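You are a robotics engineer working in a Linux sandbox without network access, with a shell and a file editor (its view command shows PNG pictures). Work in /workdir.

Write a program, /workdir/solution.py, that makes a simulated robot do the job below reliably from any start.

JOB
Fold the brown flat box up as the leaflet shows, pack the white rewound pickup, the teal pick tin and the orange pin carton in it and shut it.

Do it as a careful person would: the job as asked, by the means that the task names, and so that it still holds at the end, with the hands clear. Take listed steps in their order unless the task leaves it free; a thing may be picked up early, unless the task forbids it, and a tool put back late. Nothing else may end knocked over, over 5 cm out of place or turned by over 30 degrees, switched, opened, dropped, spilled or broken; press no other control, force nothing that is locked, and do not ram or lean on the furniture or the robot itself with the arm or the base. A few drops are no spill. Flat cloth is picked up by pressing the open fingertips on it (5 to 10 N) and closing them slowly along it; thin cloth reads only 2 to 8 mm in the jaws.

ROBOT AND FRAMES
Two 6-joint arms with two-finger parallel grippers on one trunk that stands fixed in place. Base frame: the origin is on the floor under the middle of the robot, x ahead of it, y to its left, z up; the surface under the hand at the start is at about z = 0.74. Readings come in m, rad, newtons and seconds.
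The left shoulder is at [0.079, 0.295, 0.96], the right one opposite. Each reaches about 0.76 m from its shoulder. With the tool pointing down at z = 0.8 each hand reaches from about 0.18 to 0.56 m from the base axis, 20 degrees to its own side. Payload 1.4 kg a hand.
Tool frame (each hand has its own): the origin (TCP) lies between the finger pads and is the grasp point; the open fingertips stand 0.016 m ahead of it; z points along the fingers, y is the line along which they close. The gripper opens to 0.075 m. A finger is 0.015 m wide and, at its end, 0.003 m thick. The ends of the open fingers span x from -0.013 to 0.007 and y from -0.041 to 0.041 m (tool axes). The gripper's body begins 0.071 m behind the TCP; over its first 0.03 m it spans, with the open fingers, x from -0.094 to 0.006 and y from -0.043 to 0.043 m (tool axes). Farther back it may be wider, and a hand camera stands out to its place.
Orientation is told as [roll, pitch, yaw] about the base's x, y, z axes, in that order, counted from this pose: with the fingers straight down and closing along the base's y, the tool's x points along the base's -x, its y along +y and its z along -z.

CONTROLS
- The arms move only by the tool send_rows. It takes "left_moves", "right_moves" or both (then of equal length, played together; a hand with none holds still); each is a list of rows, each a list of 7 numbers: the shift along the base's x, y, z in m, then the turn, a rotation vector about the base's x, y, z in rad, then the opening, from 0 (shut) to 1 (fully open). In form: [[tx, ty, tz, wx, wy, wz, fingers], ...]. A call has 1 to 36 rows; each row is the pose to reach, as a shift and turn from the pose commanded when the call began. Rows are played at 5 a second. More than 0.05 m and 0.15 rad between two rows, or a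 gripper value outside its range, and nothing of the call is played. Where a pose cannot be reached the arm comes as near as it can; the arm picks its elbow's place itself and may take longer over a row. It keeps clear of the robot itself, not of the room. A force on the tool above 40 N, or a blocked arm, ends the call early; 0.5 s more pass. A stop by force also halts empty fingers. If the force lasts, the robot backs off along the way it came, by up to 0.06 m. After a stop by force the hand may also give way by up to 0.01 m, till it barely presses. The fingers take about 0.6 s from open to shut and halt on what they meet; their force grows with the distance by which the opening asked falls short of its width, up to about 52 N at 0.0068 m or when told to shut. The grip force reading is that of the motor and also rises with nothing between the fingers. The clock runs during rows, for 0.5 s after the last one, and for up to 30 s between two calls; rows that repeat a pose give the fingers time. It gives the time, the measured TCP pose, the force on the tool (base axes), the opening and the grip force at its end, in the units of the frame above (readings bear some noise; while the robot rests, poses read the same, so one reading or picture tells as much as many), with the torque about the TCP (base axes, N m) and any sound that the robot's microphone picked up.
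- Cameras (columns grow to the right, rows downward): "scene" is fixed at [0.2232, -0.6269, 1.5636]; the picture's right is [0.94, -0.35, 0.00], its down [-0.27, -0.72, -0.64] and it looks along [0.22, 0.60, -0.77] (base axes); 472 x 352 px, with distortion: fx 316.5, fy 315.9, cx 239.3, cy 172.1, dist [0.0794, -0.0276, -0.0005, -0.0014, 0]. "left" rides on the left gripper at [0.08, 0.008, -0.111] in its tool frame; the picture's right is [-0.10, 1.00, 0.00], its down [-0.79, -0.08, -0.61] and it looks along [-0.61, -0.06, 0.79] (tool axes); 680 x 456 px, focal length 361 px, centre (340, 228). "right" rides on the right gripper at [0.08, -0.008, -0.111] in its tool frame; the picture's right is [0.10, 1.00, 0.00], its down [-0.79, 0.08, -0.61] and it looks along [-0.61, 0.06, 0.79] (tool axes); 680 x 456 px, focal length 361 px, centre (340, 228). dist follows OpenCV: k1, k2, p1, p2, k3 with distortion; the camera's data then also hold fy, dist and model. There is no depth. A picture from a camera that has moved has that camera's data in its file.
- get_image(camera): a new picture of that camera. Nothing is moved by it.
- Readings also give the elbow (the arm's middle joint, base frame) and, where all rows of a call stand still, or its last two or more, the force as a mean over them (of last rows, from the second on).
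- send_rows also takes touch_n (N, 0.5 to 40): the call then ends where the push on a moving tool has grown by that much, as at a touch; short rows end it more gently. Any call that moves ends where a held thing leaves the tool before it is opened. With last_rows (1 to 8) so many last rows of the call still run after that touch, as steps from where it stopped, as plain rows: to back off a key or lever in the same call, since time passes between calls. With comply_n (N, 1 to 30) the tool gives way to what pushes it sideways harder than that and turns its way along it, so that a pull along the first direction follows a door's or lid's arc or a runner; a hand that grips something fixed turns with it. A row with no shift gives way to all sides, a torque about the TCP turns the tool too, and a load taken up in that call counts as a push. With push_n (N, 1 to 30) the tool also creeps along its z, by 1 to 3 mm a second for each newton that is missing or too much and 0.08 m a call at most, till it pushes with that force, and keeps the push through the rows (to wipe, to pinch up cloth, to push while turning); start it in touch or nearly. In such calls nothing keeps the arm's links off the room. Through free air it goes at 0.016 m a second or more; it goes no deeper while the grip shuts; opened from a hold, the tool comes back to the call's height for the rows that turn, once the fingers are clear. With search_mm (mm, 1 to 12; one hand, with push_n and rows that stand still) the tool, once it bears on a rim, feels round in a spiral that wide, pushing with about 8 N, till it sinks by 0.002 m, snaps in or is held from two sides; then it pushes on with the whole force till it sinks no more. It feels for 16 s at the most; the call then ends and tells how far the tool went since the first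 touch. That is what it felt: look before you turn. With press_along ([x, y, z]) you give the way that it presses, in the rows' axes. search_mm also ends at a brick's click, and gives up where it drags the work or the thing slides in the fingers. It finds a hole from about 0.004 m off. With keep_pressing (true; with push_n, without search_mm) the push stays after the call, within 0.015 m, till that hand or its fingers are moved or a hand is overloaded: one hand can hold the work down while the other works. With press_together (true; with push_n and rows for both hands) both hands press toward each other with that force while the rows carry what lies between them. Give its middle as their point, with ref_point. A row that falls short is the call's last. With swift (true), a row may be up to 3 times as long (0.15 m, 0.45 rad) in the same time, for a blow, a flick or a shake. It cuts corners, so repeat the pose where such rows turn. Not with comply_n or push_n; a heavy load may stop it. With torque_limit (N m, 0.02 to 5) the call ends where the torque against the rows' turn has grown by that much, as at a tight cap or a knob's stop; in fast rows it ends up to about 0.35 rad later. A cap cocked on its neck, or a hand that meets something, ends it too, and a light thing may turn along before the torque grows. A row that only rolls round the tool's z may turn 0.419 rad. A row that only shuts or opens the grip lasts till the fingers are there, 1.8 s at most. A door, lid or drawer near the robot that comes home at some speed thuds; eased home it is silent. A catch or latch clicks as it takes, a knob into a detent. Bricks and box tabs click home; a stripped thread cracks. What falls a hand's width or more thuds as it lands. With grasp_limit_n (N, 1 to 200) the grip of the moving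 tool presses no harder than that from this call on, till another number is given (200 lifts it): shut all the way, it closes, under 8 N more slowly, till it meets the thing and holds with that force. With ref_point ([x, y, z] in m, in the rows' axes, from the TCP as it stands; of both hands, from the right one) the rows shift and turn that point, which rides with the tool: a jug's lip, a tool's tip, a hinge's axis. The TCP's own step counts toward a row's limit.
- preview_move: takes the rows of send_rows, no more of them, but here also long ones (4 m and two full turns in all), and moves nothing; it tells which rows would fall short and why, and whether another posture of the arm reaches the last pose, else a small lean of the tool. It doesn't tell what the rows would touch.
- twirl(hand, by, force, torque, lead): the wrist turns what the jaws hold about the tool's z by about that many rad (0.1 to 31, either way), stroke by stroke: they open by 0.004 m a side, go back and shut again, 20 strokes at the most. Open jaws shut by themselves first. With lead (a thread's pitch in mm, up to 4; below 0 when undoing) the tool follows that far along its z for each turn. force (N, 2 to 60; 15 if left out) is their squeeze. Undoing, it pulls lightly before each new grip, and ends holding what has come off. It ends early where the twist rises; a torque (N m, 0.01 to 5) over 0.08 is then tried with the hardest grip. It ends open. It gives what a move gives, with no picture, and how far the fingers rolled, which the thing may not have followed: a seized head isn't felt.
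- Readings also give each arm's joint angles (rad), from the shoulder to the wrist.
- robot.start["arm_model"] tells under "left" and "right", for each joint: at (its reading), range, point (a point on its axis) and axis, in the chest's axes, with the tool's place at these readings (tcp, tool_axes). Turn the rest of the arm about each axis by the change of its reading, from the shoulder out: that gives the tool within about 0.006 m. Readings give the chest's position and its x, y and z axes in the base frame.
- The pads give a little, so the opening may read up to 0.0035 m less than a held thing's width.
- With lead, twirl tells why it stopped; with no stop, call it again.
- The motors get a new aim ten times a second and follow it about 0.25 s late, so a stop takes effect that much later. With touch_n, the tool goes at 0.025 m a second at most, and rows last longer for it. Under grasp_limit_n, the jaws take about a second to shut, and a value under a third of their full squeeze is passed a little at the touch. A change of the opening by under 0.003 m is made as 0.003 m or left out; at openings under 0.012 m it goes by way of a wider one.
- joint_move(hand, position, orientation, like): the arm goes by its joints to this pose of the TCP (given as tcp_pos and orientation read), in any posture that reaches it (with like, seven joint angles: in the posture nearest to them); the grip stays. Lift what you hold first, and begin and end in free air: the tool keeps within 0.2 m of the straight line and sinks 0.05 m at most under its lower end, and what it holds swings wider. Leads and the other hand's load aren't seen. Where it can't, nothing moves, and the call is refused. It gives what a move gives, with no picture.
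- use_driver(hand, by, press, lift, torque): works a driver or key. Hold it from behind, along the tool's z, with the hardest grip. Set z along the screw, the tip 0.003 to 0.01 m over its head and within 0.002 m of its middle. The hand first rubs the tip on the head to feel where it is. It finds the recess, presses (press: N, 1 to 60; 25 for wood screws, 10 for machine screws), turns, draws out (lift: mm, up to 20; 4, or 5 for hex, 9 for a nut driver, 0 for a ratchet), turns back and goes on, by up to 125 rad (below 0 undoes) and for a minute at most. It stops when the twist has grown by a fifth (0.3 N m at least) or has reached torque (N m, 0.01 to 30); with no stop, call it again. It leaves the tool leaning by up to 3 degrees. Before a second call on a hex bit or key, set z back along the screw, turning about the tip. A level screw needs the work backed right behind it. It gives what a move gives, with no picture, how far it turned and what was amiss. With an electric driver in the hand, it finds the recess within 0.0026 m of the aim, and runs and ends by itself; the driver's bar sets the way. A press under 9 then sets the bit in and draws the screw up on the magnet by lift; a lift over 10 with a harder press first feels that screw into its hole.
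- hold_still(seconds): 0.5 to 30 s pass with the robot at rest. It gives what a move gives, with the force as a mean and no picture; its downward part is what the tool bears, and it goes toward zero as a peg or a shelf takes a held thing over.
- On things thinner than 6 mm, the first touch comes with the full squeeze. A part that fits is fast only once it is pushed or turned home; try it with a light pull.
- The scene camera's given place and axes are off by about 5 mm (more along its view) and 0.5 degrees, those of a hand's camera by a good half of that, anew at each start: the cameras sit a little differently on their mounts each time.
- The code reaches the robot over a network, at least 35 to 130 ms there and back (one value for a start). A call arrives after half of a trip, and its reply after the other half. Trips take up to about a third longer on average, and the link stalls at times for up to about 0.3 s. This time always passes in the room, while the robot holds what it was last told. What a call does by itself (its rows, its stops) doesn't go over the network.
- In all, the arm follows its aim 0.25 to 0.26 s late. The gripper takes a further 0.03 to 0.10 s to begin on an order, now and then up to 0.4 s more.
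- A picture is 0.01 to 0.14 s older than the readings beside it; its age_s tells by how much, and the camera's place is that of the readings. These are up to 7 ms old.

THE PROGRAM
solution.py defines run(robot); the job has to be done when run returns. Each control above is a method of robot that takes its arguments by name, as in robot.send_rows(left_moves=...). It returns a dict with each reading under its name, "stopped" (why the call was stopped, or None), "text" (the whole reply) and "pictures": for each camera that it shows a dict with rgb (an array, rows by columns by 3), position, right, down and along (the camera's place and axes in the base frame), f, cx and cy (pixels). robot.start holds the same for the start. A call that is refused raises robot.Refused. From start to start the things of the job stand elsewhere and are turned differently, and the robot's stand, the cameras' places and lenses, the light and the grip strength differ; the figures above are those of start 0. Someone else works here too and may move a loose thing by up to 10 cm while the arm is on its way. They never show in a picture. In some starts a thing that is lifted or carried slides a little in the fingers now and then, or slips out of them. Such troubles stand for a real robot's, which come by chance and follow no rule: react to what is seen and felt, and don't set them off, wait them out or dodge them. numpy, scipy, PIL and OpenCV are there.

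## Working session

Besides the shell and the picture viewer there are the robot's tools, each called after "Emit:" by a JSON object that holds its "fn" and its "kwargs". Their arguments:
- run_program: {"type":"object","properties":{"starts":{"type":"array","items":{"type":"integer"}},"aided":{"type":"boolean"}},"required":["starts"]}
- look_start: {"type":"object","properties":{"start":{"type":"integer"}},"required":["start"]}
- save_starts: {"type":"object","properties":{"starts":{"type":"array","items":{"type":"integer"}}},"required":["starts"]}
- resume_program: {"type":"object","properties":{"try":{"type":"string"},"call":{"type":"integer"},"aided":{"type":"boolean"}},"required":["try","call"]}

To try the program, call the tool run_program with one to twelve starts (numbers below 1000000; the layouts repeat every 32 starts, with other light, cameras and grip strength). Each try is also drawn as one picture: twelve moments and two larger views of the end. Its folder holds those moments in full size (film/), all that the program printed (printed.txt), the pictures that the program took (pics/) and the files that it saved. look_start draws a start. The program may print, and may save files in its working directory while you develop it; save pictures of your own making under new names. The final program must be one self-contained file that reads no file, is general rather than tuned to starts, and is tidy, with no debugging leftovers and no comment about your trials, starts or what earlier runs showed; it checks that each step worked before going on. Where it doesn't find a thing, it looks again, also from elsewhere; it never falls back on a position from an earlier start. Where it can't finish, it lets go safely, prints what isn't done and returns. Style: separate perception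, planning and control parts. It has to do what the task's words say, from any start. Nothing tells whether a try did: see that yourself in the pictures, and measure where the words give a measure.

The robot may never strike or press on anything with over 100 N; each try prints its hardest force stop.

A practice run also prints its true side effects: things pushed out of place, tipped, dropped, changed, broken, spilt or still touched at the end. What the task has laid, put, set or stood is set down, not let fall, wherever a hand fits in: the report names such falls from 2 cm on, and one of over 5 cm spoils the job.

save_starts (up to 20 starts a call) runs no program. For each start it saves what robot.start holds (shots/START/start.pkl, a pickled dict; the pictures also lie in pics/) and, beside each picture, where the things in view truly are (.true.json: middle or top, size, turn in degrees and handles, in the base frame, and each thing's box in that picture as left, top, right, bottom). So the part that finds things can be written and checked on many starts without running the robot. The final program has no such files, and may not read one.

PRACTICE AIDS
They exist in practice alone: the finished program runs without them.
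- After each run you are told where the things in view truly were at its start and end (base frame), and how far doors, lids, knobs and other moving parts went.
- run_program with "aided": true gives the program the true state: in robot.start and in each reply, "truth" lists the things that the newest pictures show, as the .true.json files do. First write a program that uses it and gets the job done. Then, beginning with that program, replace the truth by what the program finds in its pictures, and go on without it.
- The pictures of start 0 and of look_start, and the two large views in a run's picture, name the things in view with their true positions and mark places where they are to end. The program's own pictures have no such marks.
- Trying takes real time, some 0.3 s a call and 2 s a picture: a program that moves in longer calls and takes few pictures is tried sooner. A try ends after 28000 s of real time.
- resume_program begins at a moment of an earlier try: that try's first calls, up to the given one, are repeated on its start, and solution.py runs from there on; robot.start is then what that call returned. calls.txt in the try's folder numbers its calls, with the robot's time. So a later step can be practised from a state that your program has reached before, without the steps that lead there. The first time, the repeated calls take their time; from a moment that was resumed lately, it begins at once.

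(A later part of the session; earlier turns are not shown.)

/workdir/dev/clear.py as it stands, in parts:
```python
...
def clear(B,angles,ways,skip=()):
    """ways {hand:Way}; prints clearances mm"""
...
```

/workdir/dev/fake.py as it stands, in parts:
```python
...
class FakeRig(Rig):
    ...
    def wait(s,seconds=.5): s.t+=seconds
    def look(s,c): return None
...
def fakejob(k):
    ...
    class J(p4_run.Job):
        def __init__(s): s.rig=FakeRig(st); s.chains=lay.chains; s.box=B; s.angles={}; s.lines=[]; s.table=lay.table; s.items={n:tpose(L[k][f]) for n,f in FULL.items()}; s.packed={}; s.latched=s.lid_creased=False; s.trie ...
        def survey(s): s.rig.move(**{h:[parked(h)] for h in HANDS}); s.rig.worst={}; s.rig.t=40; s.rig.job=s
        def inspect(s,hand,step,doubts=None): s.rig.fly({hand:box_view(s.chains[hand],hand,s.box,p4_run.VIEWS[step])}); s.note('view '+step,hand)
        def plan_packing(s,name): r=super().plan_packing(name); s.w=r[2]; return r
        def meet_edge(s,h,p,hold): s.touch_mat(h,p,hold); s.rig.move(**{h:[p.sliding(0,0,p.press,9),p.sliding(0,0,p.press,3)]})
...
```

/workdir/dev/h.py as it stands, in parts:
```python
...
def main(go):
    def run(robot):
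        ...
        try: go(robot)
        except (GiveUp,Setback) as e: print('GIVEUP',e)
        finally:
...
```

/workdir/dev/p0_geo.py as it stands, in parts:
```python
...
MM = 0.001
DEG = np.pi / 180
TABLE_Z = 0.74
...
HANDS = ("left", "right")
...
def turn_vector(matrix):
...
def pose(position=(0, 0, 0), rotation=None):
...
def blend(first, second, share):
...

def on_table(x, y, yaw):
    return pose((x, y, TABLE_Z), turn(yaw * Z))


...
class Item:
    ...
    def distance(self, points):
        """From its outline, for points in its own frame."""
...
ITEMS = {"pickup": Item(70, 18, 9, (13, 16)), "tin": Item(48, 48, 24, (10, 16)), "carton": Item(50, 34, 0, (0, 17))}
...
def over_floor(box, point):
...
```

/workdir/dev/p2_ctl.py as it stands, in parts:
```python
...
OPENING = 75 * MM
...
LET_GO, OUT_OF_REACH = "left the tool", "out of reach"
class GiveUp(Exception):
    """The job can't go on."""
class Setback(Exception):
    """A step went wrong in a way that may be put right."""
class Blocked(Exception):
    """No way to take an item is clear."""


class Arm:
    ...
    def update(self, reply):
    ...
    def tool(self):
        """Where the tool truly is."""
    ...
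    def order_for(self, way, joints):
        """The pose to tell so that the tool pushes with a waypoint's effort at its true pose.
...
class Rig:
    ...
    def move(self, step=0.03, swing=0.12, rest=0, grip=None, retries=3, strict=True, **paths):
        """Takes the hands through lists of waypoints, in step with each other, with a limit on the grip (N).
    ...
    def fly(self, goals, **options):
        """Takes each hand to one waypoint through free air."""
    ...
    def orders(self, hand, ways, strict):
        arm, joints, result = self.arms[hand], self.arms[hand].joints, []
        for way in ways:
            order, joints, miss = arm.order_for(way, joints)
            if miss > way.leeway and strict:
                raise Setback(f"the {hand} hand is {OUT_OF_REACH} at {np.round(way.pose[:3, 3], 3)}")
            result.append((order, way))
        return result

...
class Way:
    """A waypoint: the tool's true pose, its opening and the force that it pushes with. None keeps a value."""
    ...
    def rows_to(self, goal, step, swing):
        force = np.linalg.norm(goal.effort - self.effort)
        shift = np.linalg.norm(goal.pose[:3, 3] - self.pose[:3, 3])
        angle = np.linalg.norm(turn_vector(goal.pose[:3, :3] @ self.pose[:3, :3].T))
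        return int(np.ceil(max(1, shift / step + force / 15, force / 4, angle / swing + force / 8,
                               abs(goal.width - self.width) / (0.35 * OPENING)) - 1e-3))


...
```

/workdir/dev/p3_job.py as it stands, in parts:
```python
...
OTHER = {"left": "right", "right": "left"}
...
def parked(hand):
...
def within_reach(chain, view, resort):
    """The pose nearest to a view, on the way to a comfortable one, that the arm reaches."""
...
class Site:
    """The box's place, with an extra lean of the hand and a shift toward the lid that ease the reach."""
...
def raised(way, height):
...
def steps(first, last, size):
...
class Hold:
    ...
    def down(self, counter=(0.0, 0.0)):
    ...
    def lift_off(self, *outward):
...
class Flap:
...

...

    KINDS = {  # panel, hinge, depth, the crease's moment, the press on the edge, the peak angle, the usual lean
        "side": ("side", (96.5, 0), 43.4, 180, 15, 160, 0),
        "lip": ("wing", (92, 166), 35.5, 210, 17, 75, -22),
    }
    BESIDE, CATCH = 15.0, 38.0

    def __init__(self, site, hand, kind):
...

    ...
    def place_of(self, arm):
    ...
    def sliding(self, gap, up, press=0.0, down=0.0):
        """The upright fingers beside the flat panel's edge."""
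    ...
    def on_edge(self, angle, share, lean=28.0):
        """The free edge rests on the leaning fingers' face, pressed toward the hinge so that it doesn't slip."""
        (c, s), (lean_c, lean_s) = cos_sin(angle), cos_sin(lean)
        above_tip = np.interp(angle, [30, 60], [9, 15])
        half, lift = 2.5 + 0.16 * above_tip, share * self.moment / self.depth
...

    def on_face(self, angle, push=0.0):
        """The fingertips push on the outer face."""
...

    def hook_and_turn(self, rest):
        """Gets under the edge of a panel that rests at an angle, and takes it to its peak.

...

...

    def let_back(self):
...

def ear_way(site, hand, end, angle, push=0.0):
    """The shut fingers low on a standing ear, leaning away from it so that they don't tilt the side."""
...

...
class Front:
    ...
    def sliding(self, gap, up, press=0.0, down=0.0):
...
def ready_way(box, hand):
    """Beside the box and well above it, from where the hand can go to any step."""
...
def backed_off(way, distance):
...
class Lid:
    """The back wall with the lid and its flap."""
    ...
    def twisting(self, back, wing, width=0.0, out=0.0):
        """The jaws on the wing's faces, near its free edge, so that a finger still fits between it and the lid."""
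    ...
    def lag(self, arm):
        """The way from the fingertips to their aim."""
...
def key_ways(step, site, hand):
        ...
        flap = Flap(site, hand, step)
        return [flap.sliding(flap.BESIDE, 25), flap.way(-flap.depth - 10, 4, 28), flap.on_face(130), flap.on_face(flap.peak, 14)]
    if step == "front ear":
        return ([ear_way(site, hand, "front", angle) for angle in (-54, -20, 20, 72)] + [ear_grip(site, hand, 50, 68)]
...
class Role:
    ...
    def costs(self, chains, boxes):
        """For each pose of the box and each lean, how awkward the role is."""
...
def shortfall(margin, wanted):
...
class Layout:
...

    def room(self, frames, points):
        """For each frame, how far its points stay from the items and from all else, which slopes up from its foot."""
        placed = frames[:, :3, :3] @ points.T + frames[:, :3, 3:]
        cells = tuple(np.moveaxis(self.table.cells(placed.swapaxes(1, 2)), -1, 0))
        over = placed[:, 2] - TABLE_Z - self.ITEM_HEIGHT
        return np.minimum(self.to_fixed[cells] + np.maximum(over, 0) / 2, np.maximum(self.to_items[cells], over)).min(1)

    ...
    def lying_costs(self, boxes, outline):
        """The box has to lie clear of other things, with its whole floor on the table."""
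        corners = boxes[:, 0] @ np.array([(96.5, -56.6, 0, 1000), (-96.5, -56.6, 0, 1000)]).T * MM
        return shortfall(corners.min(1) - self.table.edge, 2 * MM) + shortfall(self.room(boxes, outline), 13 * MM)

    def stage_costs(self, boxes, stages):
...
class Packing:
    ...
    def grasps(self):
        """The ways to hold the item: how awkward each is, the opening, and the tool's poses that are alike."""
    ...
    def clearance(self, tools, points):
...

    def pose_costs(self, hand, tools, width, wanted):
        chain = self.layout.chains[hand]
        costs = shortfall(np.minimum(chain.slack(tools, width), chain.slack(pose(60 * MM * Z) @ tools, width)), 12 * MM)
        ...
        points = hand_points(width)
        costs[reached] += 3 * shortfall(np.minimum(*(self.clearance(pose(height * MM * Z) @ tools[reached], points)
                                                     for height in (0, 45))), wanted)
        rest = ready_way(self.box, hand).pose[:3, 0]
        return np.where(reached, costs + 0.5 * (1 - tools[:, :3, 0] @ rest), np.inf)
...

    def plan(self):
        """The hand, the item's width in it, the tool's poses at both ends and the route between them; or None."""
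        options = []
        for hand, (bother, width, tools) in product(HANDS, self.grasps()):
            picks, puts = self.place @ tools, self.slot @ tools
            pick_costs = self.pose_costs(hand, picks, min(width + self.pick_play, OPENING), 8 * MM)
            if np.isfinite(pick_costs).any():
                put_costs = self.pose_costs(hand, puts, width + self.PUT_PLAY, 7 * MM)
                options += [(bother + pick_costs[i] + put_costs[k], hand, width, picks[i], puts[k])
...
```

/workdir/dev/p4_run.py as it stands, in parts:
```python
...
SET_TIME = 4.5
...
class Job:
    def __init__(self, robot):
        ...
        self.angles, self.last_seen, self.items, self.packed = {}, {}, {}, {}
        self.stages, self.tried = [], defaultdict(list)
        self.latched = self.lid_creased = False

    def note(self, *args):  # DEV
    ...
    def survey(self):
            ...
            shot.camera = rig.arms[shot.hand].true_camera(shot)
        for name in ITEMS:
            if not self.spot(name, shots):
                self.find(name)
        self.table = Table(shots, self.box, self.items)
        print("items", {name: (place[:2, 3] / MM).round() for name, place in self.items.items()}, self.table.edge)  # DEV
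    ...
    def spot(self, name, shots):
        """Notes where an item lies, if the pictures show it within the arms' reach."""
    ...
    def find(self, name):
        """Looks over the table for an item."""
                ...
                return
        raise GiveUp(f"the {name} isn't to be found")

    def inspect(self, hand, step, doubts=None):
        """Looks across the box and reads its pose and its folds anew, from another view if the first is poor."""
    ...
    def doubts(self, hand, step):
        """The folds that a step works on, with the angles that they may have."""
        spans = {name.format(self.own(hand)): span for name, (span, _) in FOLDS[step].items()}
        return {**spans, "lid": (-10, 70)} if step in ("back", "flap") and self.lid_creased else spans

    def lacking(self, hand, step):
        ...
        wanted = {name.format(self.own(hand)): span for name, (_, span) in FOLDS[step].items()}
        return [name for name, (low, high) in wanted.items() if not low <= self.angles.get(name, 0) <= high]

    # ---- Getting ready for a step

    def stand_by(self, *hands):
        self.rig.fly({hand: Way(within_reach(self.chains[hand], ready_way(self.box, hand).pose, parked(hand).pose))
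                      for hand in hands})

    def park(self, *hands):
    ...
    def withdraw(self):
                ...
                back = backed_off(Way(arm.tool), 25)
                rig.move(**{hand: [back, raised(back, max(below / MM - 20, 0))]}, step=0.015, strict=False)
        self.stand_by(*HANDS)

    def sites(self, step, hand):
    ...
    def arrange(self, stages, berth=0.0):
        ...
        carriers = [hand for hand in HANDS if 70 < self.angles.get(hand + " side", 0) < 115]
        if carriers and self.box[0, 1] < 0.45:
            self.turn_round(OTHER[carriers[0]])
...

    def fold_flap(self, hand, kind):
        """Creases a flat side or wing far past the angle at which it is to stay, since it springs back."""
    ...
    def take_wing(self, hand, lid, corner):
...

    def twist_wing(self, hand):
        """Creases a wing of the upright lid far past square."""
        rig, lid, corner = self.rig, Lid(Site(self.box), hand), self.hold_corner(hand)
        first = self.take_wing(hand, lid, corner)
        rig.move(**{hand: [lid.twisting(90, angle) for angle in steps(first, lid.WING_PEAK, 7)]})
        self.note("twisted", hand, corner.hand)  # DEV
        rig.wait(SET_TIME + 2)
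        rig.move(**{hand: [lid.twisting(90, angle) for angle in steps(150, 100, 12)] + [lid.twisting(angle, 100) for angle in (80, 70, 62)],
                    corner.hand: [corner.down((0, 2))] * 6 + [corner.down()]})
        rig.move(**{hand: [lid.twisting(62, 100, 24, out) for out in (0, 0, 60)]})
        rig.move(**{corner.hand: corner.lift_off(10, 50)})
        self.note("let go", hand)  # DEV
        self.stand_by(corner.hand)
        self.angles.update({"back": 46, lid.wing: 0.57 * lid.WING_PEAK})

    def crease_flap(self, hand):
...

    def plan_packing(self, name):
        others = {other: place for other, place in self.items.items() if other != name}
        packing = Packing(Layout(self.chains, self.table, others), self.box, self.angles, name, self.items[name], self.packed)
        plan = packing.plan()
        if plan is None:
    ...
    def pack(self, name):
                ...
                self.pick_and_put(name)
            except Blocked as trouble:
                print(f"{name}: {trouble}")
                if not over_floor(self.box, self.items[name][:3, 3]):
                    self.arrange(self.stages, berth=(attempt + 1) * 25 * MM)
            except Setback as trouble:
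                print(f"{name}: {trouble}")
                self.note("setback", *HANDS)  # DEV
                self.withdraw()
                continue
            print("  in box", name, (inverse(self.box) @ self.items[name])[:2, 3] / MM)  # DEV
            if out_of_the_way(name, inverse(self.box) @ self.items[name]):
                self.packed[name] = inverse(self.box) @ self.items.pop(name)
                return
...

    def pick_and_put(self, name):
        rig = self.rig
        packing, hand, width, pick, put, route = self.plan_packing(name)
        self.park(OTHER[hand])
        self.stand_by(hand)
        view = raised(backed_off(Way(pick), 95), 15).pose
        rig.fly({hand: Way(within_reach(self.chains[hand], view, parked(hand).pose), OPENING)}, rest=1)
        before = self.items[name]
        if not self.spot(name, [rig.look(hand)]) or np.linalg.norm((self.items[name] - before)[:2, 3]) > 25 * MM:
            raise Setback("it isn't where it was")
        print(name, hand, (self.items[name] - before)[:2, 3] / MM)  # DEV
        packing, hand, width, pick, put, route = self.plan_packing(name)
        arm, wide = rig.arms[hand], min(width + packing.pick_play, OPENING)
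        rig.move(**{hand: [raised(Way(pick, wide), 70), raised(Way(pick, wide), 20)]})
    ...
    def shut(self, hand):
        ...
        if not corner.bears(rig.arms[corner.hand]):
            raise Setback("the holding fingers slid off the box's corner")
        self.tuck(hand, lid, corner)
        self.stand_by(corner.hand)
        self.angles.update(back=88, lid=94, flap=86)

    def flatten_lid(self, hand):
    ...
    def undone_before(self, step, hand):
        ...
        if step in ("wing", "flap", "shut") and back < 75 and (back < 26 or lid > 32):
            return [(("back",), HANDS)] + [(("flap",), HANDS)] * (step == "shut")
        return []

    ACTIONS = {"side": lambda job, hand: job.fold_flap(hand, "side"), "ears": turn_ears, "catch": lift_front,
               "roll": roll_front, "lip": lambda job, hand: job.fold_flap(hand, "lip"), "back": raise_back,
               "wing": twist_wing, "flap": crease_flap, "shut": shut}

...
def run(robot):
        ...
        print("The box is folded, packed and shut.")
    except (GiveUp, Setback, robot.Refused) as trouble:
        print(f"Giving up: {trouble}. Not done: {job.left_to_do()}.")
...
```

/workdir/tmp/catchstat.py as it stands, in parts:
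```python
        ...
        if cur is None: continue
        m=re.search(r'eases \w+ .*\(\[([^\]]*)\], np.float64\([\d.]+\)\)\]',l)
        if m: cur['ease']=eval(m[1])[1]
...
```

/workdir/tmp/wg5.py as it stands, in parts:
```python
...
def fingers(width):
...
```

```bash
cd /workdir; diff <(sed -n '/^class Flap/,/^def ear_way/p' dev_bak8/p3_job.py) <(sed -n '/^class Flap/,/^def ear_way/p' dev_bak9/p3_job.py); diff <(sed -n '/def touch_mat/,/def turn_ears/p' dev_bak8/p4_run.py) <(sed -n '/def touch_mat/,/def turn_ears/p' dev_bak9/p4_run.py); for k in 56 51 44 49 34 33 47 48; do echo "== $k"; grep -E '^side (l|r)|eases side|s (touch2?|peak):' runs/103_start$k/log.txt | sed -n '1,/^ears/p' | head -12 | sed -E 's/^\[[0-9]+\] [0-9]+s //; s/, /,/g; s/tip//; s/ box\[[^]]*\] -?[0-9]+ t0//; s/np.float64//g; s/\.0\b//g; s/ (lfe|rfe|lbe|rbe)=-?[0-9]+//g; s/  eases side //; s/ w0//; s/ P\[[^]]*\]//; s/ \|[lr] //' | tr '\n' ' ' | sed 's/ side /\n/g' | cut -c1-200; echo; done
```

```text
4,6c4,6
<     KINDS = {  # hinge, depth, the crease's moment, the peak angle, the usual lean
<         "side": ((96.5, 0), 43.4, 180, 160, 0),
<         "wing": ((92, 166), 35.5, 210, 164, -22),
---
>     KINDS = {  # hinge, depth, the crease's moment, the press on the edge, the peak angle, the usual lean
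>         "side": ((96.5, 0), 43.4, 180, 15, 160, 0),
>         "wing": ((92, 166), 35.5, 210, 17, 164, -22),
8c8
<     PRESS, CATCH = 13.0, 38.0
---
>     BESIDE, CATCH = 15.0, 38.0
11c11
<         hinge, self.depth, self.moment, self.peak, lean = self.KINDS[kind]
---
>         hinge, self.depth, self.moment, self.press, self.peak, lean = self.KINDS[kind]
13a14
>         self.edge = 0.27 * self.press - self.depth  # Where the pressing fingertips read, since the arm gives unseen.
28c29
<         return 3.5 - self.depth - self.place_of(arm)[0]
---
>         return self.edge - self.place_of(arm)[0]
32c33
<         return self.way(3.5 - self.depth - gap, up - 1.5, 0, (press, -down))
---
>         return self.way(self.edge - gap, up - 1.5, 0, (press, -down))
37c38
<         lift, press = self.moment / self.depth * min(1.0, angle / 20), self.PRESS - 1
---
>         lift, press = self.moment / self.depth * min(1.0, angle / 20), self.press - 1
72c73
<         return ([self.sliding(11, 0.6 * self.depth), self.way(-self.depth - 10, 4, 28), self.on_edge(17, 0)]
---
>         return ([self.sliding(self.BESIDE, 0.6 * self.depth), self.way(-self.depth - 10, 4, 28), self.on_edge(17, 0)]
7,8c7,8
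<         touch = [panel.sliding(11, -2, 0, down) for down in (0, 9, 9, 3)]
<         rig.move(**{hand: [panel.sliding(11, 100), panel.sliding(11, 12)], hold.hand: [hold.over(100), hold.over(12)]})
---
>         touch = [panel.sliding(panel.BESIDE, -2, 0, down) for down in (0, 9, 9, 3)]
>         rig.move(**{hand: [panel.sliding(panel.BESIDE, 100), panel.sliding(panel.BESIDE, 12)], hold.hand: [hold.over(100), hold.over(12)]})
28c28
<         height, press = self.touch_mat(hand, panel, hold), panel.PRESS
---
>         height, press = self.touch_mat(hand, panel, hold), panel.press
30,31c30,31
<         rig.move(**{hand: [panel.sliding(11, height, 0, 0.15 * press), panel.sliding(5, height, 3, 0.23 * press),
<                            panel.sliding(0, height, press, 0.38 * press)], hold.hand: [hold.down()] * 2 + [counter]}, step=0.005)
---
>         rig.move(**{hand: [panel.sliding(panel.BESIDE, height, 0, 0.15 * press), panel.sliding(6, height, 3, 0.2 * press),
>                            panel.sliding(0, height, press, 0.35 * press)], hold.hand: [hold.down()] * 2 + [counter]}, step=0.005)
48c48
<         for _ in range(3):
---
>         for _ in range(7):
50,52c50,53
<             if short > 2:
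<                 rig.move(**{hand: [flap.caught(start, angle) for angle in steps(aim, aim + short + 3, 6)]}, rest=3)
<                 aim += short + 3
---
>             if short > 3:
>                 stride = max(short / 2, 5)
>                 rig.move(**{hand: [flap.caught(start, angle) for angle in steps(aim, aim + stride, 4)[1:]]}, rest=1)
>                 aim += stride
69c70
<         rig.move(**{hand: [flat.sliding(11, 0.6 * flat.depth), *flap.hook_and_turn(rest)], hold.hand: [hold.down()]}, step=0.012)
---
>         rig.move(**{hand: [flat.sliding(flat.BESIDE, 0.6 * flat.depth), *flap.hook_and_turn(rest)], hold.hand: [hold.down()]}, step=0.012)
== 56
side left 0 [([0,0,0],(0)),([0,0,0],(0)),([0,0,0],(0))] touch: [-150.8,-0.1,-0.6] peak: LS=24[-132.8,-0.6,9.3]
left 1 [([0,0,0],(0)),([0,0,0],(0)),([0,0,0],(0))] touch: LS=26[-150.8,-0.1,-0.5] peak: LS=146[-73.8,-1.8,16.3]
right 0 [([0,0,0],(0)),([0,0,0],(0)),([0,0,0],(0))] touch: LS=90[150.5,-0.9,-2] peak: LS=90 RS=145[73.1,-3.2,13.7] 

== 51
side left 0 [([0,0,0],(0)),([0,0,0],(0)),([0,0,0],(0))] touch: [-150.3,0.9,-1.6] peak: LS=145[-72.4,-2.3,14.6]
right 0 [([0,0,0],(0)),([0,0,0],(0)),([0,0,0],(0))] touch: LS=90[150.2,-0.2,-0.7] peak: LS=90 RS=8[133.7,-2.4,-0.2]
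right 1 [([0,0,0],(0)),([0,0,0],(0)),([0,0,0],(0))] touch: LS=90 RS=22[150.8,-0.6,-0.7] peak: LS=90 RS=146[73.7,-2.5,15.2] 

== 44
side left 0 [([0,0,0],(0)),([0,0,0],(0)),([0,0,0],(0))] touch: [-151,-0,-1.3] peak: LS=19[-135.5,-2,5.8]
left 1 [([0,0,0],(0)),([0,0,0],(0)),([0,0,0],(0))] touch: LS=26[-150.7,0.8,-1.4] peak: LS=146[-75.1,-2.3,15.8]
right 0 [([0,0,0],(0)),([0,0,0],(0)),([0,0,0],(0))] touch: LS=90[149.8,-0.2,-0.9] peak: LS=90 RS=146[73.3,-3.2,15.4] 

== 49
side left 0 [([0,0,0],(0)),([0,0,0],(0)),([0,0,0],(0))] touch: [-149.9,0.1,-2.4] peak: LS=8[-131.7,-6.2,-0.8]
left 1 [([0,0,0],(0)),([0,0,0],(0)),([0,0,0],(0))] touch: LS=18[-150.5,0.3,-2.7]
left 2 [([0,0,0],(0)),([0,0,0],(0)),([0,0,0],(0))] touch: LS=47[-151.1,0.6,-2.5] peak: LS=146[-72.9,-3.8,14.3]
right 0 

== 34
side left 0 [([0,0,0],(0)),([0,-24,0],(1.4)),([0,0,0],(0))] touch: [-150.3,-1,-1.1] peak: LS=144[-75.4,-2.7,14.7]
right 0 [([0,0,0],(0)),([0,0,0],(0)),([0,0,0],(0))] touch: LS=89[152,-1,-1.6] peak: LS=89 RS=6[133.2,-2,-1.5]
right 1 [([0,0,0],(0)),([0,0,0],(0)),([0,0,0],(0))] touch: LS=89 RS=20[149.7,-0.4,-1.7] peak: LS=89 RS=145[73.8,-3.7,14.2] 

== 33
side left 0 [([0,0,0],(0)),([0,0,0],(0)),([0,0,0],(0))] touch: [150.6,-0,-0.6] peak: RS=146[74.4,1.9,15.6]
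left 0 [([0,0,0],(0)),([0,0,0],(0)),([0,0,0],(0))] touch: LS=1 RS=90 lw=1[-150.2,0.6,-0.4] peak: LS=146 RS=90 lw=1[-74.6,-2.5,15.7] touch: LS=92 RS=92[-67.6,-135.4,4.9] w72 touch: LS=91 RS=91 IW=92 lw

== 47
side left 0 [([0,0,0],(0)),([0,0,0],(0)),([0,0,0],(0))] touch: [-151,0.3,-1.9] peak: LS=145[-75.1,-2.2,13.2]
right 0 [([0,0,0],(0)),([0,0,0],(0)),([0,0,0],(0))] touch: LS=90[149.7,-0.6,-2.3] peak: LS=90 RS=146[74.8,-3.8,13.8] touch: LS=90 RS=92[-66.8,-134.8,3.6] w72 touch: LS=90 RS=92 top=1 IW=1[-66.1,-136.1

== 48
side left 0 [([0,0,0],(0)),([0,0,0],(0)),([0,0,0],(0))] touch: [-150.5,-0,-2.9] peak: LS=145[-72.9,-2.4,12.1]
right 0 [([0,0,0],(0)),([0,0,0],(0)),([0,0,0],(0))] touch: LS=92[150.6,0.2,-0.9] peak: LS=92 RS=146[75.6,-3.8,15.1] touch: LS=92 RS=92[-66.8,-135.4,4.5] w72 touch: LS=92 RS=92[-66.4,-135.3,4.3] w72 to
```

```bash
cd /workdir; grep -hE 's over: .*flap=.*w75' runs/103_start*/log.txt runs/089_start*/log.txt runs/09[0-8]_start*/log.txt runs/102*/log.txt | sed -E 's/ (LS|RS|lfe|rfe|lbe|rbe|FW|top|IW)=[0-9]+//g; s/, /,/g; s/tip//g; s/ box\[[^]]*\] -?[0-9]+ t[0-9]//; s/ w75.*//; s/^\[[0-9]+\] [0-9]+s over: //' | sort -t= -k3 | cut -c1-100; grep -h "fit \(wing\|shut\)" runs/103_start*/log.txt | grep -oE '(lw|rw)\?=[0-9]+/[0-9]+' | tr '\n' ' '
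```

```text
BW=91 lid=43 flap=71 lw=94 rw=86 |l [-8.9,-15.4,85.1] P[-0.6,-4.8,-0.3]
BW=91 lid=43 flap=71 lw=94 rw=87 |r [9.1,-18.5,85.6] P[0.7,-4.5,-0.4]
BW=91 lid=43 flap=72 lw=82 rw=98 |l [-7.2,-18.7,85.0] P[-1.6,-4.7,0.4]
BW=91 lid=43 flap=72 lw=94 rw=88 |l [-7.6,-19.8,86.7] P[-1.3,-4.4,-1.2]
BW=90 lid=43 flap=78 lw=77 rw=87 |r [10.5,-16.2,85.8] P[-0.1,-4.8,-0.6]
BW=90 lid=43 flap=84 lw=77 rw=87 |r [8.5,-14.3,86.2] P[0.1,-5.2,-1.4]
BW=90 lid=43 flap=84 lw=77 rw=87 |r [9.2,-17.4,86.0] P[-0.0,-5.0,-1.7]
BW=85 lid=48 flap=74 lw=82 rw=87 |l [-6.1,-16.2,88.4] P[-0.5,-5.7,-3.9]
BW=81 lid=51 flap=84 lw=87 rw=85 |l [-7.2,-14.0,89.8] P[1.6,-7.4,-8.8]
BW=91 lid=55 flap=72 lw=98 rw=102 |l [-12.2,-30.7,84.0] P[-0.2,-0.9,-1.8]
BW=91 lid=56 flap=70 lw=98 rw=101 |l [-12.0,-29.0,84.7] P[0.4,-1.3,-2.9]
BW=91 lid=56 flap=72 lw=90 rw=92 |l [-10.2,-30.5,83.8] P[-1.2,-1.4,0.1]
BW=91 lid=57 flap=72 lw=94 rw=90 |l [-12.1,-30.9,85.1] P[-0.3,-1.5,-1.3]
BW=91 lid=59 flap=73 lw=94 rw=92 |l [-10.9,-31.8,82.5] P[-1.5,-1.1,1.9]
lid=51 flap=68 lw=101 rw=98 |l [-10.6,-29.4,85.7] P[0.5,-1.8,-2.9]
lid=57 flap=70 lw=101 rw=98 |l [-11.0,-33.3,84.3] P[-0.0,-1.3,-0.8]
lid=57 flap=70 lw=93 rw=93 |l [-11.0,-32.6,84.6] P[-0.4,-0.9,-1.4]
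lid=58 flap=70 lw=94 rw=88 |l [-10.8,-30.7,83.5] P[-0.3,-1.1,-0.9]
lid=56 flap=70 lw=98 rw=101 |l [-11.1,-30.3,84.4] P[-0.2,-1.2,-1.7]
lid=58 flap=70 lw=98 rw=101 |l [-11.3,-31.4,84.3] P[-0.6,-1.4,0.2]
lid=58 flap=70 lw=98 rw=102 |l [-10.6,-32.0,83.8] P[-1.2,-1.0,-0.1]
lid=57 flap=70 lw=98 rw=102 |l [-11.2,-32.0,85.1] P[-0.4,-1.0,-1.7]
lid=52 flap=70 lw=99 rw=101 |r [10.1,-29.0,84.7] P[0.3,-1.9,-1.6]
lid=55 flap=71 lw=94 rw=95 |l [-11.1,-30.9,84.5] P[-0.4,-1.4,-0.9]
lid=58 flap=71 lw=98 rw=101 |l [-11.3,-31.1,84.1] P[0.0,-1.2,-1.4]
lid=56 flap=72 lw=100 rw=99 |l [-12.2,-31.8,84.4] P[-1.1,-0.9,-0.7]
lid=56 flap=72 lw=95 rw=92 |l [-10.4,-30.1,83.7] P[-0.3,-1.4,-1.0]
lid=56 flap=72 lw=98 rw=101 |l [-11.1,-30.4,84.1] P[-0.4,-1.1,-1.4]
lid=58 flap=73 lw=101 rw=98 |l [-10.6,-32.1,84.3] P[-1.0,-1.2,-0.4]
lw?=94/94 rw?=96/92 lw?=95/94 rw?=93/90 lw?=97/94 rw?=92/87 lw?=101/95 rw?=98/92 lw?=101/92 rw?=100/90 lw?=96/94 rw?=91/88 lw?=95/93 rw?=98/93 lw?=96/94 rw?=100/95 lw?=97/95 rw?=88/88 lw?=96/94 rw?=93/88 lw?=95/93 rw?=99/92 
```

```bash
cd /workdir; python3 - <<'EOF'
def sub(p,pairs):
    s=open(p).read()
    for a,b in pairs:
        assert s.count(a)==1,(p,a[:60],s.count(a))
        s=s.replace(a,b)
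    open(p,'w').write(s)
s=open('dev/p3_job.py').read()
a=s.index('    def hook_and_turn(self, rest):'); b=s.index('def ear_way(')
new='''    @staticmethod
    def strain(angle, rest):
        """The share of its moment with which a crease resists: all of it from about twice its angle of rest on."""
        return np.clip((angle - rest) / (0.9 * rest), 0, 1)

    def hook(self, rest):
        """Gets under the edge of a panel that rests at an angle."""
        return [self.sliding(self.BESIDE, 0.6 * self.depth), self.way(-self.depth - 10, 4, 28), self.on_edge(17, 0),
                *[self.on_edge(angle, 0.85 * self.strain(angle, rest)) for angle in steps(21, 39, 6)]]

    def hooked_at(self, arm):
        """The angle of a panel whose edge rests on the leaning fingers."""
        ahead, up = self.place_of(arm)
        return np.arctan2(up + 9.8, 0.7 - ahead) / DEG

    def over(self, rest):
        """Takes a panel that is nearly upright on to its peak."""
        def push(angle):
            return 0.65 * self.strain(angle, rest) * self.moment / (self.depth - 8)

        return ([self.on_face(angle, push(angle)) for angle in steps(82, 130, 12)]
                + [self.on_face(angle, np.interp(angle, [130, self.PEAK], [push(130), 14])) for angle in steps(135, self.PEAK, 6)])

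    def back_over(self):
        return [self.on_face(angle) for angle in steps(self.PEAK - 10, 70, 20)] + [self.way(-25, 75, 20)]

    def unhook(self):
        return [self.on_edge(55, 0), self.on_edge(35, 0), self.way(-self.depth - 10, 15, 28), self.way(-self.depth - 10, 75, 20)]


'''
open('dev/p3_job.py','w').write(s[:a]+new+s[b:])
sub('dev/p3_job.py',[
('''    KINDS = {  # panel, hinge, depth, the crease's moment, the press on the edge, the peak angle, the usual lean
        "side": ("side", (96.5, 0), 43.4, 180, 15, 160, 0),
        "lip": ("wing", (92, 166), 35.5, 210, 17, 75, -22),
    }
    BESIDE, CATCH = 15.0, 38.0
''','''    KINDS = {  # panel, hinge, depth, the crease's moment, the press on the edge, the usual lean
        "side": ("side", (96.5, 0), 43.4, 180, 15, 0),
        "lip": ("wing", (92, 166), 35.5, 210, 17, -22),
    }
    BESIDE, CATCH, HOOKED, PEAK = 15.0, 38.0, 78.0, 160.0
'''),
('self.moment, self.press, self.peak, lean = self.KINDS[kind]','self.moment, self.press, lean = self.KINDS[kind]'),
('above_tip = np.interp(angle, [30, 60], [9, 15])','above_tip = np.interp(angle, [55, 78], [9, 13])'),
('''        return [flap.sliding(flap.BESIDE, 25), flap.way(-flap.depth - 10, 4, 28), flap.on_face(130), flap.on_face(flap.peak, 14)]
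''','''        ways = [flap.sliding(flap.BESIDE, 25), flap.way(-flap.depth - 10, 4, 28), flap.on_edge(flap.HOOKED, 1)]
        return ways + [flap.on_face(130), flap.on_face(flap.PEAK, 14)] * (step == "side")
'''),
('''        """The box has to lie clear of other things, with its whole floor on the table."""
        corners = boxes[:, 0] @ np.array([(96.5, -56.6, 0, 1000), (-96.5, -56.6, 0, 1000)]).T * MM
        return shortfall(corners.min(1) - self.table.edge, 2 * MM) + shortfall(self.room(boxes, outline), 13 * MM)
''','''        """The box has to lie clear of other things, with its whole floor on the table and no item under its lid."""
        corners = boxes[:, 0] @ np.array([(96.5, -56.6, 0, 1000), (-96.5, -56.6, 0, 1000)]).T * MM
        room = np.minimum(self.room(boxes, outline), self.to_items[self.under(boxes, outline)[0]].min(1))
        return shortfall(corners.min(1) - self.table.edge, 2 * MM) + shortfall(room, 13 * MM)
'''),
('''    def room(self, frames, points):
        """For each frame, how far its points stay from the items and from all else, which slopes up from its foot."""
        placed = frames[:, :3, :3] @ points.T + frames[:, :3, 3:]
        cells = tuple(np.moveaxis(self.table.cells(placed.swapaxes(1, 2)), -1, 0))
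        over = placed[:, 2] - TABLE_Z - self.ITEM_HEIGHT
''','''    def under(self, frames, points):
        """For each frame, the table's cells under its points, and how far these are above an item's top."""
        placed = frames[:, :3, :3] @ points.T + frames[:, :3, 3:]
        return tuple(np.moveaxis(self.table.cells(placed.swapaxes(1, 2)), -1, 0)), placed[:, 2] - TABLE_Z - self.ITEM_HEIGHT

    def room(self, frames, points):
        """For each frame, how far its points stay from the items and from all else, which slopes up from its foot."""
        cells, over = self.under(frames, points)
'''),
('''        costs[reached] += 3 * shortfall(np.minimum(*(self.clearance(pose(height * MM * Z) @ tools[reached], points)
                                                     for height in (0, 45))), wanted)
''','''        gaps = np.min([self.clearance(pose(height * MM * Z) @ tools[reached], points) for height in heights], 0)
        costs[reached] += np.where(gaps < least, np.inf, 3 * shortfall(gaps, 8 * MM))
'''),
('def pose_costs(self, hand, tools, width, wanted):\n','def pose_costs(self, hand, tools, width, least, heights=(0, 22, 45, 70)):\n        """How awkward it is to come down to each pose of the tool. It has to keep some least distance from all."""\n'),
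('min(width + self.pick_play, OPENING), 8 * MM)','min(width + self.pick_play, OPENING), (1 if self.inside else 4) * MM)'),
('width + self.PUT_PLAY, 7 * MM)','width + self.PUT_PLAY, 1 * MM)'),
])
sub('dev/p2_ctl.py',[
('''        arm, joints, result = self.arms[hand], self.arms[hand].joints, []
        for way in ways:
            order, joints, miss = arm.order_for(way, joints)
            if miss > way.leeway and strict:
                raise Setback(f"the {hand} hand is {OUT_OF_REACH} at {np.round(way.pose[:3, 3], 3)}")
            result.append((order, way))
''','''        """The pose to tell for each waypoint, none of them more than a row's length from the one before."""
        arm, result = self.arms[hand], []
        joints, told = arm.joints, arm.told
        for way in ways:
            order, joints, miss = arm.order_for(way, joints)
            if miss > way.leeway and strict:
                raise Setback(f"the {hand} hand is {OUT_OF_REACH} at {np.round(way.pose[:3, 3], 3)}")
            shift, angle = distance(told, order)
            told = blend(told, order, 1 / max(1, shift / 0.049, angle / 0.147))
            result.append((told, way))
'''),
('''        shift = np.linalg.norm(goal.pose[:3, 3] - self.pose[:3, 3])
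        angle = np.linalg.norm(turn_vector(goal.pose[:3, :3] @ self.pose[:3, :3].T))
''','''        shift, angle = distance(self.pose, goal.pose)
'''),
])
sub('dev/p0_geo.py',[('def on_table(x, y, yaw):','''def distance(first, second):
    """The shift and the angle between two poses."""
    return np.linalg.norm(second[:3, 3] - first[:3, 3]), np.linalg.norm(turn_vector(second[:3, :3] @ first[:3, :3].T))


def on_table(x, y, yaw):''')])
sub('dev/p4_run.py',[
('''        self.stages, self.tried = [], defaultdict(list)
''','''        self.stages, self.tried, self.suspects = [], defaultdict(list), set()
'''),
('''        for name in ITEMS:
            if not self.spot(name, shots):
                self.find(name)
''','''        for name in ITEMS:
            if not self.spot(name, shots):
                self.find(name)
'''),
('''        raise GiveUp(f"the {name} isn't to be found")''','''        raise Blocked(f"the {name} isn't to be found")'''),
('if step in ("back", "flap") and self.lid_creased else spans','if step in ("back", "wing", "flap") and self.lid_creased else spans'),
('''        return [name for name, (low, high) in wanted.items() if not low <= self.angles.get(name, 0) <= high]''',
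 '''        return [name for name, (low, high) in wanted.items()
                if not low <= self.angles.get(name, 0) <= high or step == "wing" and name in self.suspects]'''),
('''    def stand_by(self, *hands):
        self.rig.fly({hand: Way(within_reach(self.chains[hand], ready_way(self.box, hand).pose, parked(hand).pose))
                      for hand in hands})
''','''    def stand_by(self, *hands, strict=True):
        self.rig.fly({hand: Way(within_reach(self.chains[hand], ready_way(self.box, hand).pose, parked(hand).pose))
                      for hand in hands}, strict=strict)
'''),
('''step=0.015, strict=False)
        self.stand_by(*HANDS)
''','''step=0.015, strict=False)
        self.stand_by(*HANDS, strict=False)
'''),
('if carriers and self.box[0, 1] < 0.45:','if len(carriers) == 1 and self.box[0, 1] < 0.45 and "front" not in self.angles:'),
('''        rig.move(**{hand: [flat.sliding(flat.BESIDE, 0.6 * flat.depth), *flap.hook_and_turn(rest)], hold.hand: [hold.down()]}, step=0.012)
        self.note("peak", hand)  # DEV
        rig.wait(SET_TIME)
        rig.move(**{hand: flap.let_back()})
        rig.move(**{hold.hand: [hold.over(2), hold.over(85)]})
        self.stand_by(hold.hand)
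        self.angles[f"{end} {flap.name}"] = 0.58 * flap.peak
        if kind == "side":
            self.angles.update({end + " front ear": -42, end + " back ear": -42})
''','''        rig.move(**{hand: [flat.sliding(flat.BESIDE, 0.6 * flat.depth), *flap.hook(rest)], hold.hand: [hold.down()]}, step=0.012)
        self.raise_flap(hand, flap, rest)
        if kind == "side":
            rig.move(**{hand: flap.over(rest)}, step=0.012)
        self.note("peak", hand)  # DEV
        rig.wait(SET_TIME)
        rig.move(**{hand: flap.back_over() if kind == "side" else flap.unhook()})
        rig.move(**{hold.hand: [hold.over(2), hold.over(85)]})
        self.stand_by(hold.hand)
        self.angles.update({end + " side": 92, end + " front ear": -42, end + " back ear": -42} if kind == "side"
                           else {end + " wing": 42})
'''),
('''    def fold_flap(self, hand, kind):''','''    def raise_flap(self, hand, flap, rest):
        """Takes a hooked panel nearly upright, with the aim never far ahead of it on its arc."""
        for _ in range(8):
            angle = flap.hooked_at(self.rig.arms[hand])
            self.note(f"hooked {angle:.0f}", hand)  # DEV
            if angle > flap.HOOKED - 11:
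                return
            aim = min(angle + 20, flap.HOOKED)
            self.rig.move(**{hand: [flap.on_edge(aim, flap.strain(aim, rest))]}, step=0.005)
        raise Setback("the panel doesn't come up")

    def fold_flap(self, hand, kind):'''),
('''    def twist_wing(self, hand):
        """Creases a wing of the upright lid far past square."""
        rig, lid, corner = self.rig, Lid(Site(self.box), hand), self.hold_corner(hand)
        first = self.take_wing(hand, lid, corner)
        rig.move(**{hand: [lid.twisting(90, angle) for angle in steps(first, lid.WING_PEAK, 7)]})
        self.note("twisted", hand, corner.hand)  # DEV
        rig.wait(SET_TIME + 2)
        rig.move(**{hand: [lid.twisting(90, angle) for angle in steps(150, 100, 12)] + [lid.twisting(angle, 100) for angle in (80, 70, 62)],
                    corner.hand: [corner.down((0, 2))] * 6 + [corner.down()]})
        rig.move(**{hand: [lid.twisting(62, 100, 24, out) for out in (0, 0, 60)]})
        rig.move(**{corner.hand: corner.lift_off(10, 50)})
        self.note("let go", hand)  # DEV
        self.stand_by(corner.hand)
        self.angles.update({"back": 46, lid.wing: 0.57 * lid.WING_PEAK})
''','''    def twist_wing(self, hand, peak, seconds):
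        """Bends a wing of the upright lid to an angle and holds it there."""
        rig, lid, corner = self.rig, Lid(Site(self.box), hand), self.hold_corner(hand)
        first, last = self.take_wing(hand, lid, corner), 0.61 * peak
        rig.move(**{hand: [lid.twisting(90, angle) for angle in steps(first, peak, 7)]})
        self.note("twisted", hand, corner.hand)  # DEV
        rig.wait(seconds)
        rig.move(**{hand: [lid.twisting(90, angle) for angle in np.linspace(peak, last, 6)[1:]]
                    + [lid.twisting(angle, last) for angle in (80, 70, 62)],
                    corner.hand: [corner.down((0, 2))] * 6 + [corner.down()]})
        rig.move(**{hand: [lid.twisting(62, last, 24, out) for out in (0, 0, 60)]})
        rig.move(**{corner.hand: corner.lift_off(10, 50)})
        self.note("let go", hand)  # DEV
        self.stand_by(corner.hand)
        self.angles.update({"back": 46, lid.wing: 0.57 * peak})

    def fold_wing(self, hand):
        """Creases a wing far past square. A flat one is bent up a little first, which allows a more exact grip."""
        if self.angles.get(hand + " wing", 0) < 24:
            self.twist_wing(hand, 95, 1)
            self.inspect(hand, "wing", self.doubts(hand, "wing"))
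        self.twist_wing(hand, Lid.WING_PEAK, SET_TIME + 3)
        self.suspects.discard(hand + " wing")
'''),
('"wing": twist_wing','"wing": fold_wing'),
('''            except Blocked as trouble:
                print(f"{name}: {trouble}")
                if not over_floor(self.box, self.items[name][:3, 3]):
                    self.arrange(self.stages, berth=(attempt + 1) * 25 * MM)
            except Setback as trouble:
                print(f"{name}: {trouble}")
                self.note("setback", *HANDS)  # DEV
                self.withdraw()
                continue
''','''            except Blocked as trouble:
                print(f"{name}: {trouble}")
                self.make_room(name, attempt)
            except Setback as trouble:
                print(f"{name}: {trouble}")
                self.note("setback", *HANDS)  # DEV
                self.withdraw()
                self.inspect("left" if self.box[1, 3] > 0 else "right", "side")
                if attempt >= 2:
                    self.make_room(name, attempt - 2)
                continue
'''),
('''    def pick_and_put(self, name):''','''    def make_room(self, name, attempt):
        """Takes the box away from the items that are still outside, farther with each attempt."""
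        if not over_floor(self.box, self.items[name][:3, 3]):
            self.arrange(self.stages, berth=(attempt + 1) * 25 * MM)

    def pick_and_put(self, name):'''),
('''        packing, hand, width, pick, put, route = self.plan_packing(name)
        self.park(OTHER[hand])
        self.stand_by(hand)
        view = raised(backed_off(Way(pick), 95), 15).pose
        rig.fly({hand: Way(within_reach(self.chains[hand], view, parked(hand).pose), OPENING)}, rest=1)
        before = self.items[name]
        if not self.spot(name, [rig.look(hand)]) or np.linalg.norm((self.items[name] - before)[:2, 3]) > 25 * MM:
            raise Setback("it isn't where it was")
        print(name, hand, (self.items[name] - before)[:2, 3] / MM)  # DEV
        packing, hand, width, pick, put, route = self.plan_packing(name)
''','''        packing, hand, width, pick, put, route = self.plan_packing(name, HANDS)
        self.park(OTHER[hand])
        self.stand_by(hand)
        view = raised(backed_off(Way(pick), 95), 15).pose
        rig.fly({hand: Way(within_reach(self.chains[hand], view, parked(hand).pose), OPENING)}, rest=1)
        before = self.items[name]
        if not self.spot(name, [rig.look(hand)]) or np.linalg.norm((self.items[name] - before)[:2, 3]) > 25 * MM:
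            raise Setback("it isn't where it was")
        print(name, hand, (self.items[name] - before)[:2, 3] / MM)  # DEV
        packing, hand, width, pick, put, route = self.plan_packing(name, [hand])
'''),
('def plan_packing(self, name):','def plan_packing(self, name, hands):'),
('plan = packing.plan()','plan = packing.plan(hands)'),
('''            raise Setback("the holding fingers slid off the box's corner")
''','''            raise Setback("the holding fingers slid off the box's corner")
        if lid.lag(rig.arms[hand])[1] < -8:
            self.suspects = {end + " wing" for end in HANDS}
            raise Setback("a wing doesn't go into the box")
'''),
('''            return [(("back",), HANDS)] + [(("flap",), HANDS)] * (step == "shut")
        return []
''','''            return [(("back",), HANDS)] + [(("flap",), HANDS)] * (step == "shut")
        return [(("wing",), (end,)) for end in HANDS if step == "shut" and end + " wing" in self.suspects]
'''),
('except (GiveUp, Setback, robot.Refused) as trouble:','except (GiveUp, Setback, Blocked, robot.Refused) as trouble:'),
])
sub('dev/p3_job.py',[('def plan(self):','def plan(self, hands):'),('in product(HANDS, self.grasps()):','in product(hands, self.grasps()):')])
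sub('dev/p2_ctl.py',[('"""No way to take an item is clear."""','"""An item can\'t be seen, or no way to take it is clear."""')])
sub('dev/fake.py',[('def plan_packing(s,name): r=super().plan_packing(name)','def plan_packing(s,name,hands): r=super().plan_packing(name,hands)'),('s.stages=[]','s.stages=[]; s.suspects=set()')])
sub('dev/h.py',[("except (GiveUp,Setback) as e","except (GiveUp,Setback,Blocked) as e")])
EOF
grep -n "distance" dev/p1_vis.py dev/p3_job.py dev/p4_run.py dev/p2_ctl.py dev/p0_geo.py | cut -c1-150
```

```text
dev/p1_vis.py:142:            for distance in 2 * MM + (np.arange(count) + 0.5) / max(count, 1) * (length - 4 * MM):
dev/p1_vis.py:144:                points.append([*(a + distance * along), CARD / 2])
dev/p1_vis.py:441:            free |= ITEMS[name].distance(apply(inverse(place), ground)) < 16 * MM
dev/p3_job.py:351:def backed_off(way, distance):
dev/p3_job.py:352:    return Way(way.pose @ pose(-distance * MM * Z), way.width, way.effort)
dev/p3_job.py:364:        """Where a spot of the wing is, given by its distance from the crease and its place along it."""
dev/p3_job.py:558:        self.to_fixed = (distance_transform_edt(~table.taken) - distance_transform_edt(table.taken)) * table.CELL
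dev/p3_job.py:559:        self.to_items = np.min([np.ones(table.taken.shape)] + [ITEMS[name].distance(apply(inverse(place), table.ground)) - berth
dev/p3_job.py:694:        gaps = self.obstacles.query(placed, distance_upper_bound=20 * MM)[0].min(1) - CARD / 2
dev/p3_job.py:698:        """How awkward it is to come down to each pose of the tool. It has to keep some least distance from all."""
dev/p2_ctl.py:185:            shift, angle = distance(told, order)
dev/p2_ctl.py:248:        shift, angle = distance(self.pose, goal.pose)
dev/p0_geo.py:9:from scipy.ndimage import distance_transform_edt, gaussian_filter1d, map_coordinates
dev/p0_geo.py:63:def distance(first, second):
dev/p0_geo.py:158:        return points[self.distance(points) < 0.5 * MM]
dev/p0_geo.py:160:    def distance(self, points):
dev/p0_geo.py:208:    """The least distance of the points over a panel from its outer face."""
```

```bash
cd /workdir; ls; ls dev; wc -l dev/*.py; cat tmp/sol_full.py; cat tmp/sol_res.py
```

```text
dev
dev_bak1
dev_bak10
dev_bak2
dev_bak3
dev_bak4
dev_bak5
dev_bak6
dev_bak7
dev_bak8
dev_bak9
pics
runs
shots
sol_v1_099.py
solution.py
start0
tmp
__pycache__
ba.py
base.py
build.py
cal1.py
clear.py
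col.py
fake.py
flat.py
g1.py
h.py
k1.py
lg.py
m0.py
m1.py
m2.py
mont.py
p0_geo.py
p1_vis.py
p2_ctl.py
p3_job.py
p4_run.py
plot.py
r1.py
rd.py
stiff.py
synth.py
t_8.py
t_find.py
t_items.py
t_k.py
t_keys.py
t_near.py
t_read.py
t_survey.py
t_turn.py
top.py
trace.py
zoom.py
    29 dev/ba.py
    65 dev/base.py
    13 dev/build.py
    22 dev/cal1.py
    27 dev/clear.py
    14 dev/col.py
    57 dev/fake.py
    66 dev/flat.py
    17 dev/g1.py
    87 dev/h.py
    13 dev/k1.py
     6 dev/lg.py
    21 dev/m0.py
     9 dev/m1.py
    15 dev/m2.py
    11 dev/mont.py
   291 dev/p0_geo.py
   448 dev/p1_vis.py
   316 dev/p2_ctl.py
   739 dev/p3_job.py
   845 dev/p4_run.py
    16 dev/plot.py
    16 dev/r1.py
    16 dev/rd.py
    29 dev/stiff.py
    12 dev/synth.py
    12 dev/t_8.py
    15 dev/t_find.py
    36 dev/t_items.py
    18 dev/t_k.py
    34 dev/t_keys.py
    11 dev/t_near.py
     9 dev/t_read.py
    18 dev/t_survey.py
    12 dev/t_turn.py
    19 dev/top.py
     9 dev/trace.py
     8 dev/zoom.py
  3401 total
import sys; sys.path.insert(0,'/workdir/dev')
from h import *
import p4_run

@main
def run(robot):
    j=devjob(robot); j.begin(); j.ck('s0')
    while j.stages: j.next_stage()
    j.finish(); j.note('end')
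    print('DONE')
import sys; sys.path.insert(0,'/workdir/dev')
from h import *
import p4_run
RUN,CK,N='100_start46','wing4_0',4
@main
def run(robot):
    j=devjob(robot,RUN,CK); n=len(j.stages); t0={k:len(v) for k,v in j.tried.items()}
    while j.stages and len(j.stages)>n-N and all(len(v)-t0.get(k,0)<2 for k,v in j.tried.items()): j.next_stage()
    print('DONE')
```

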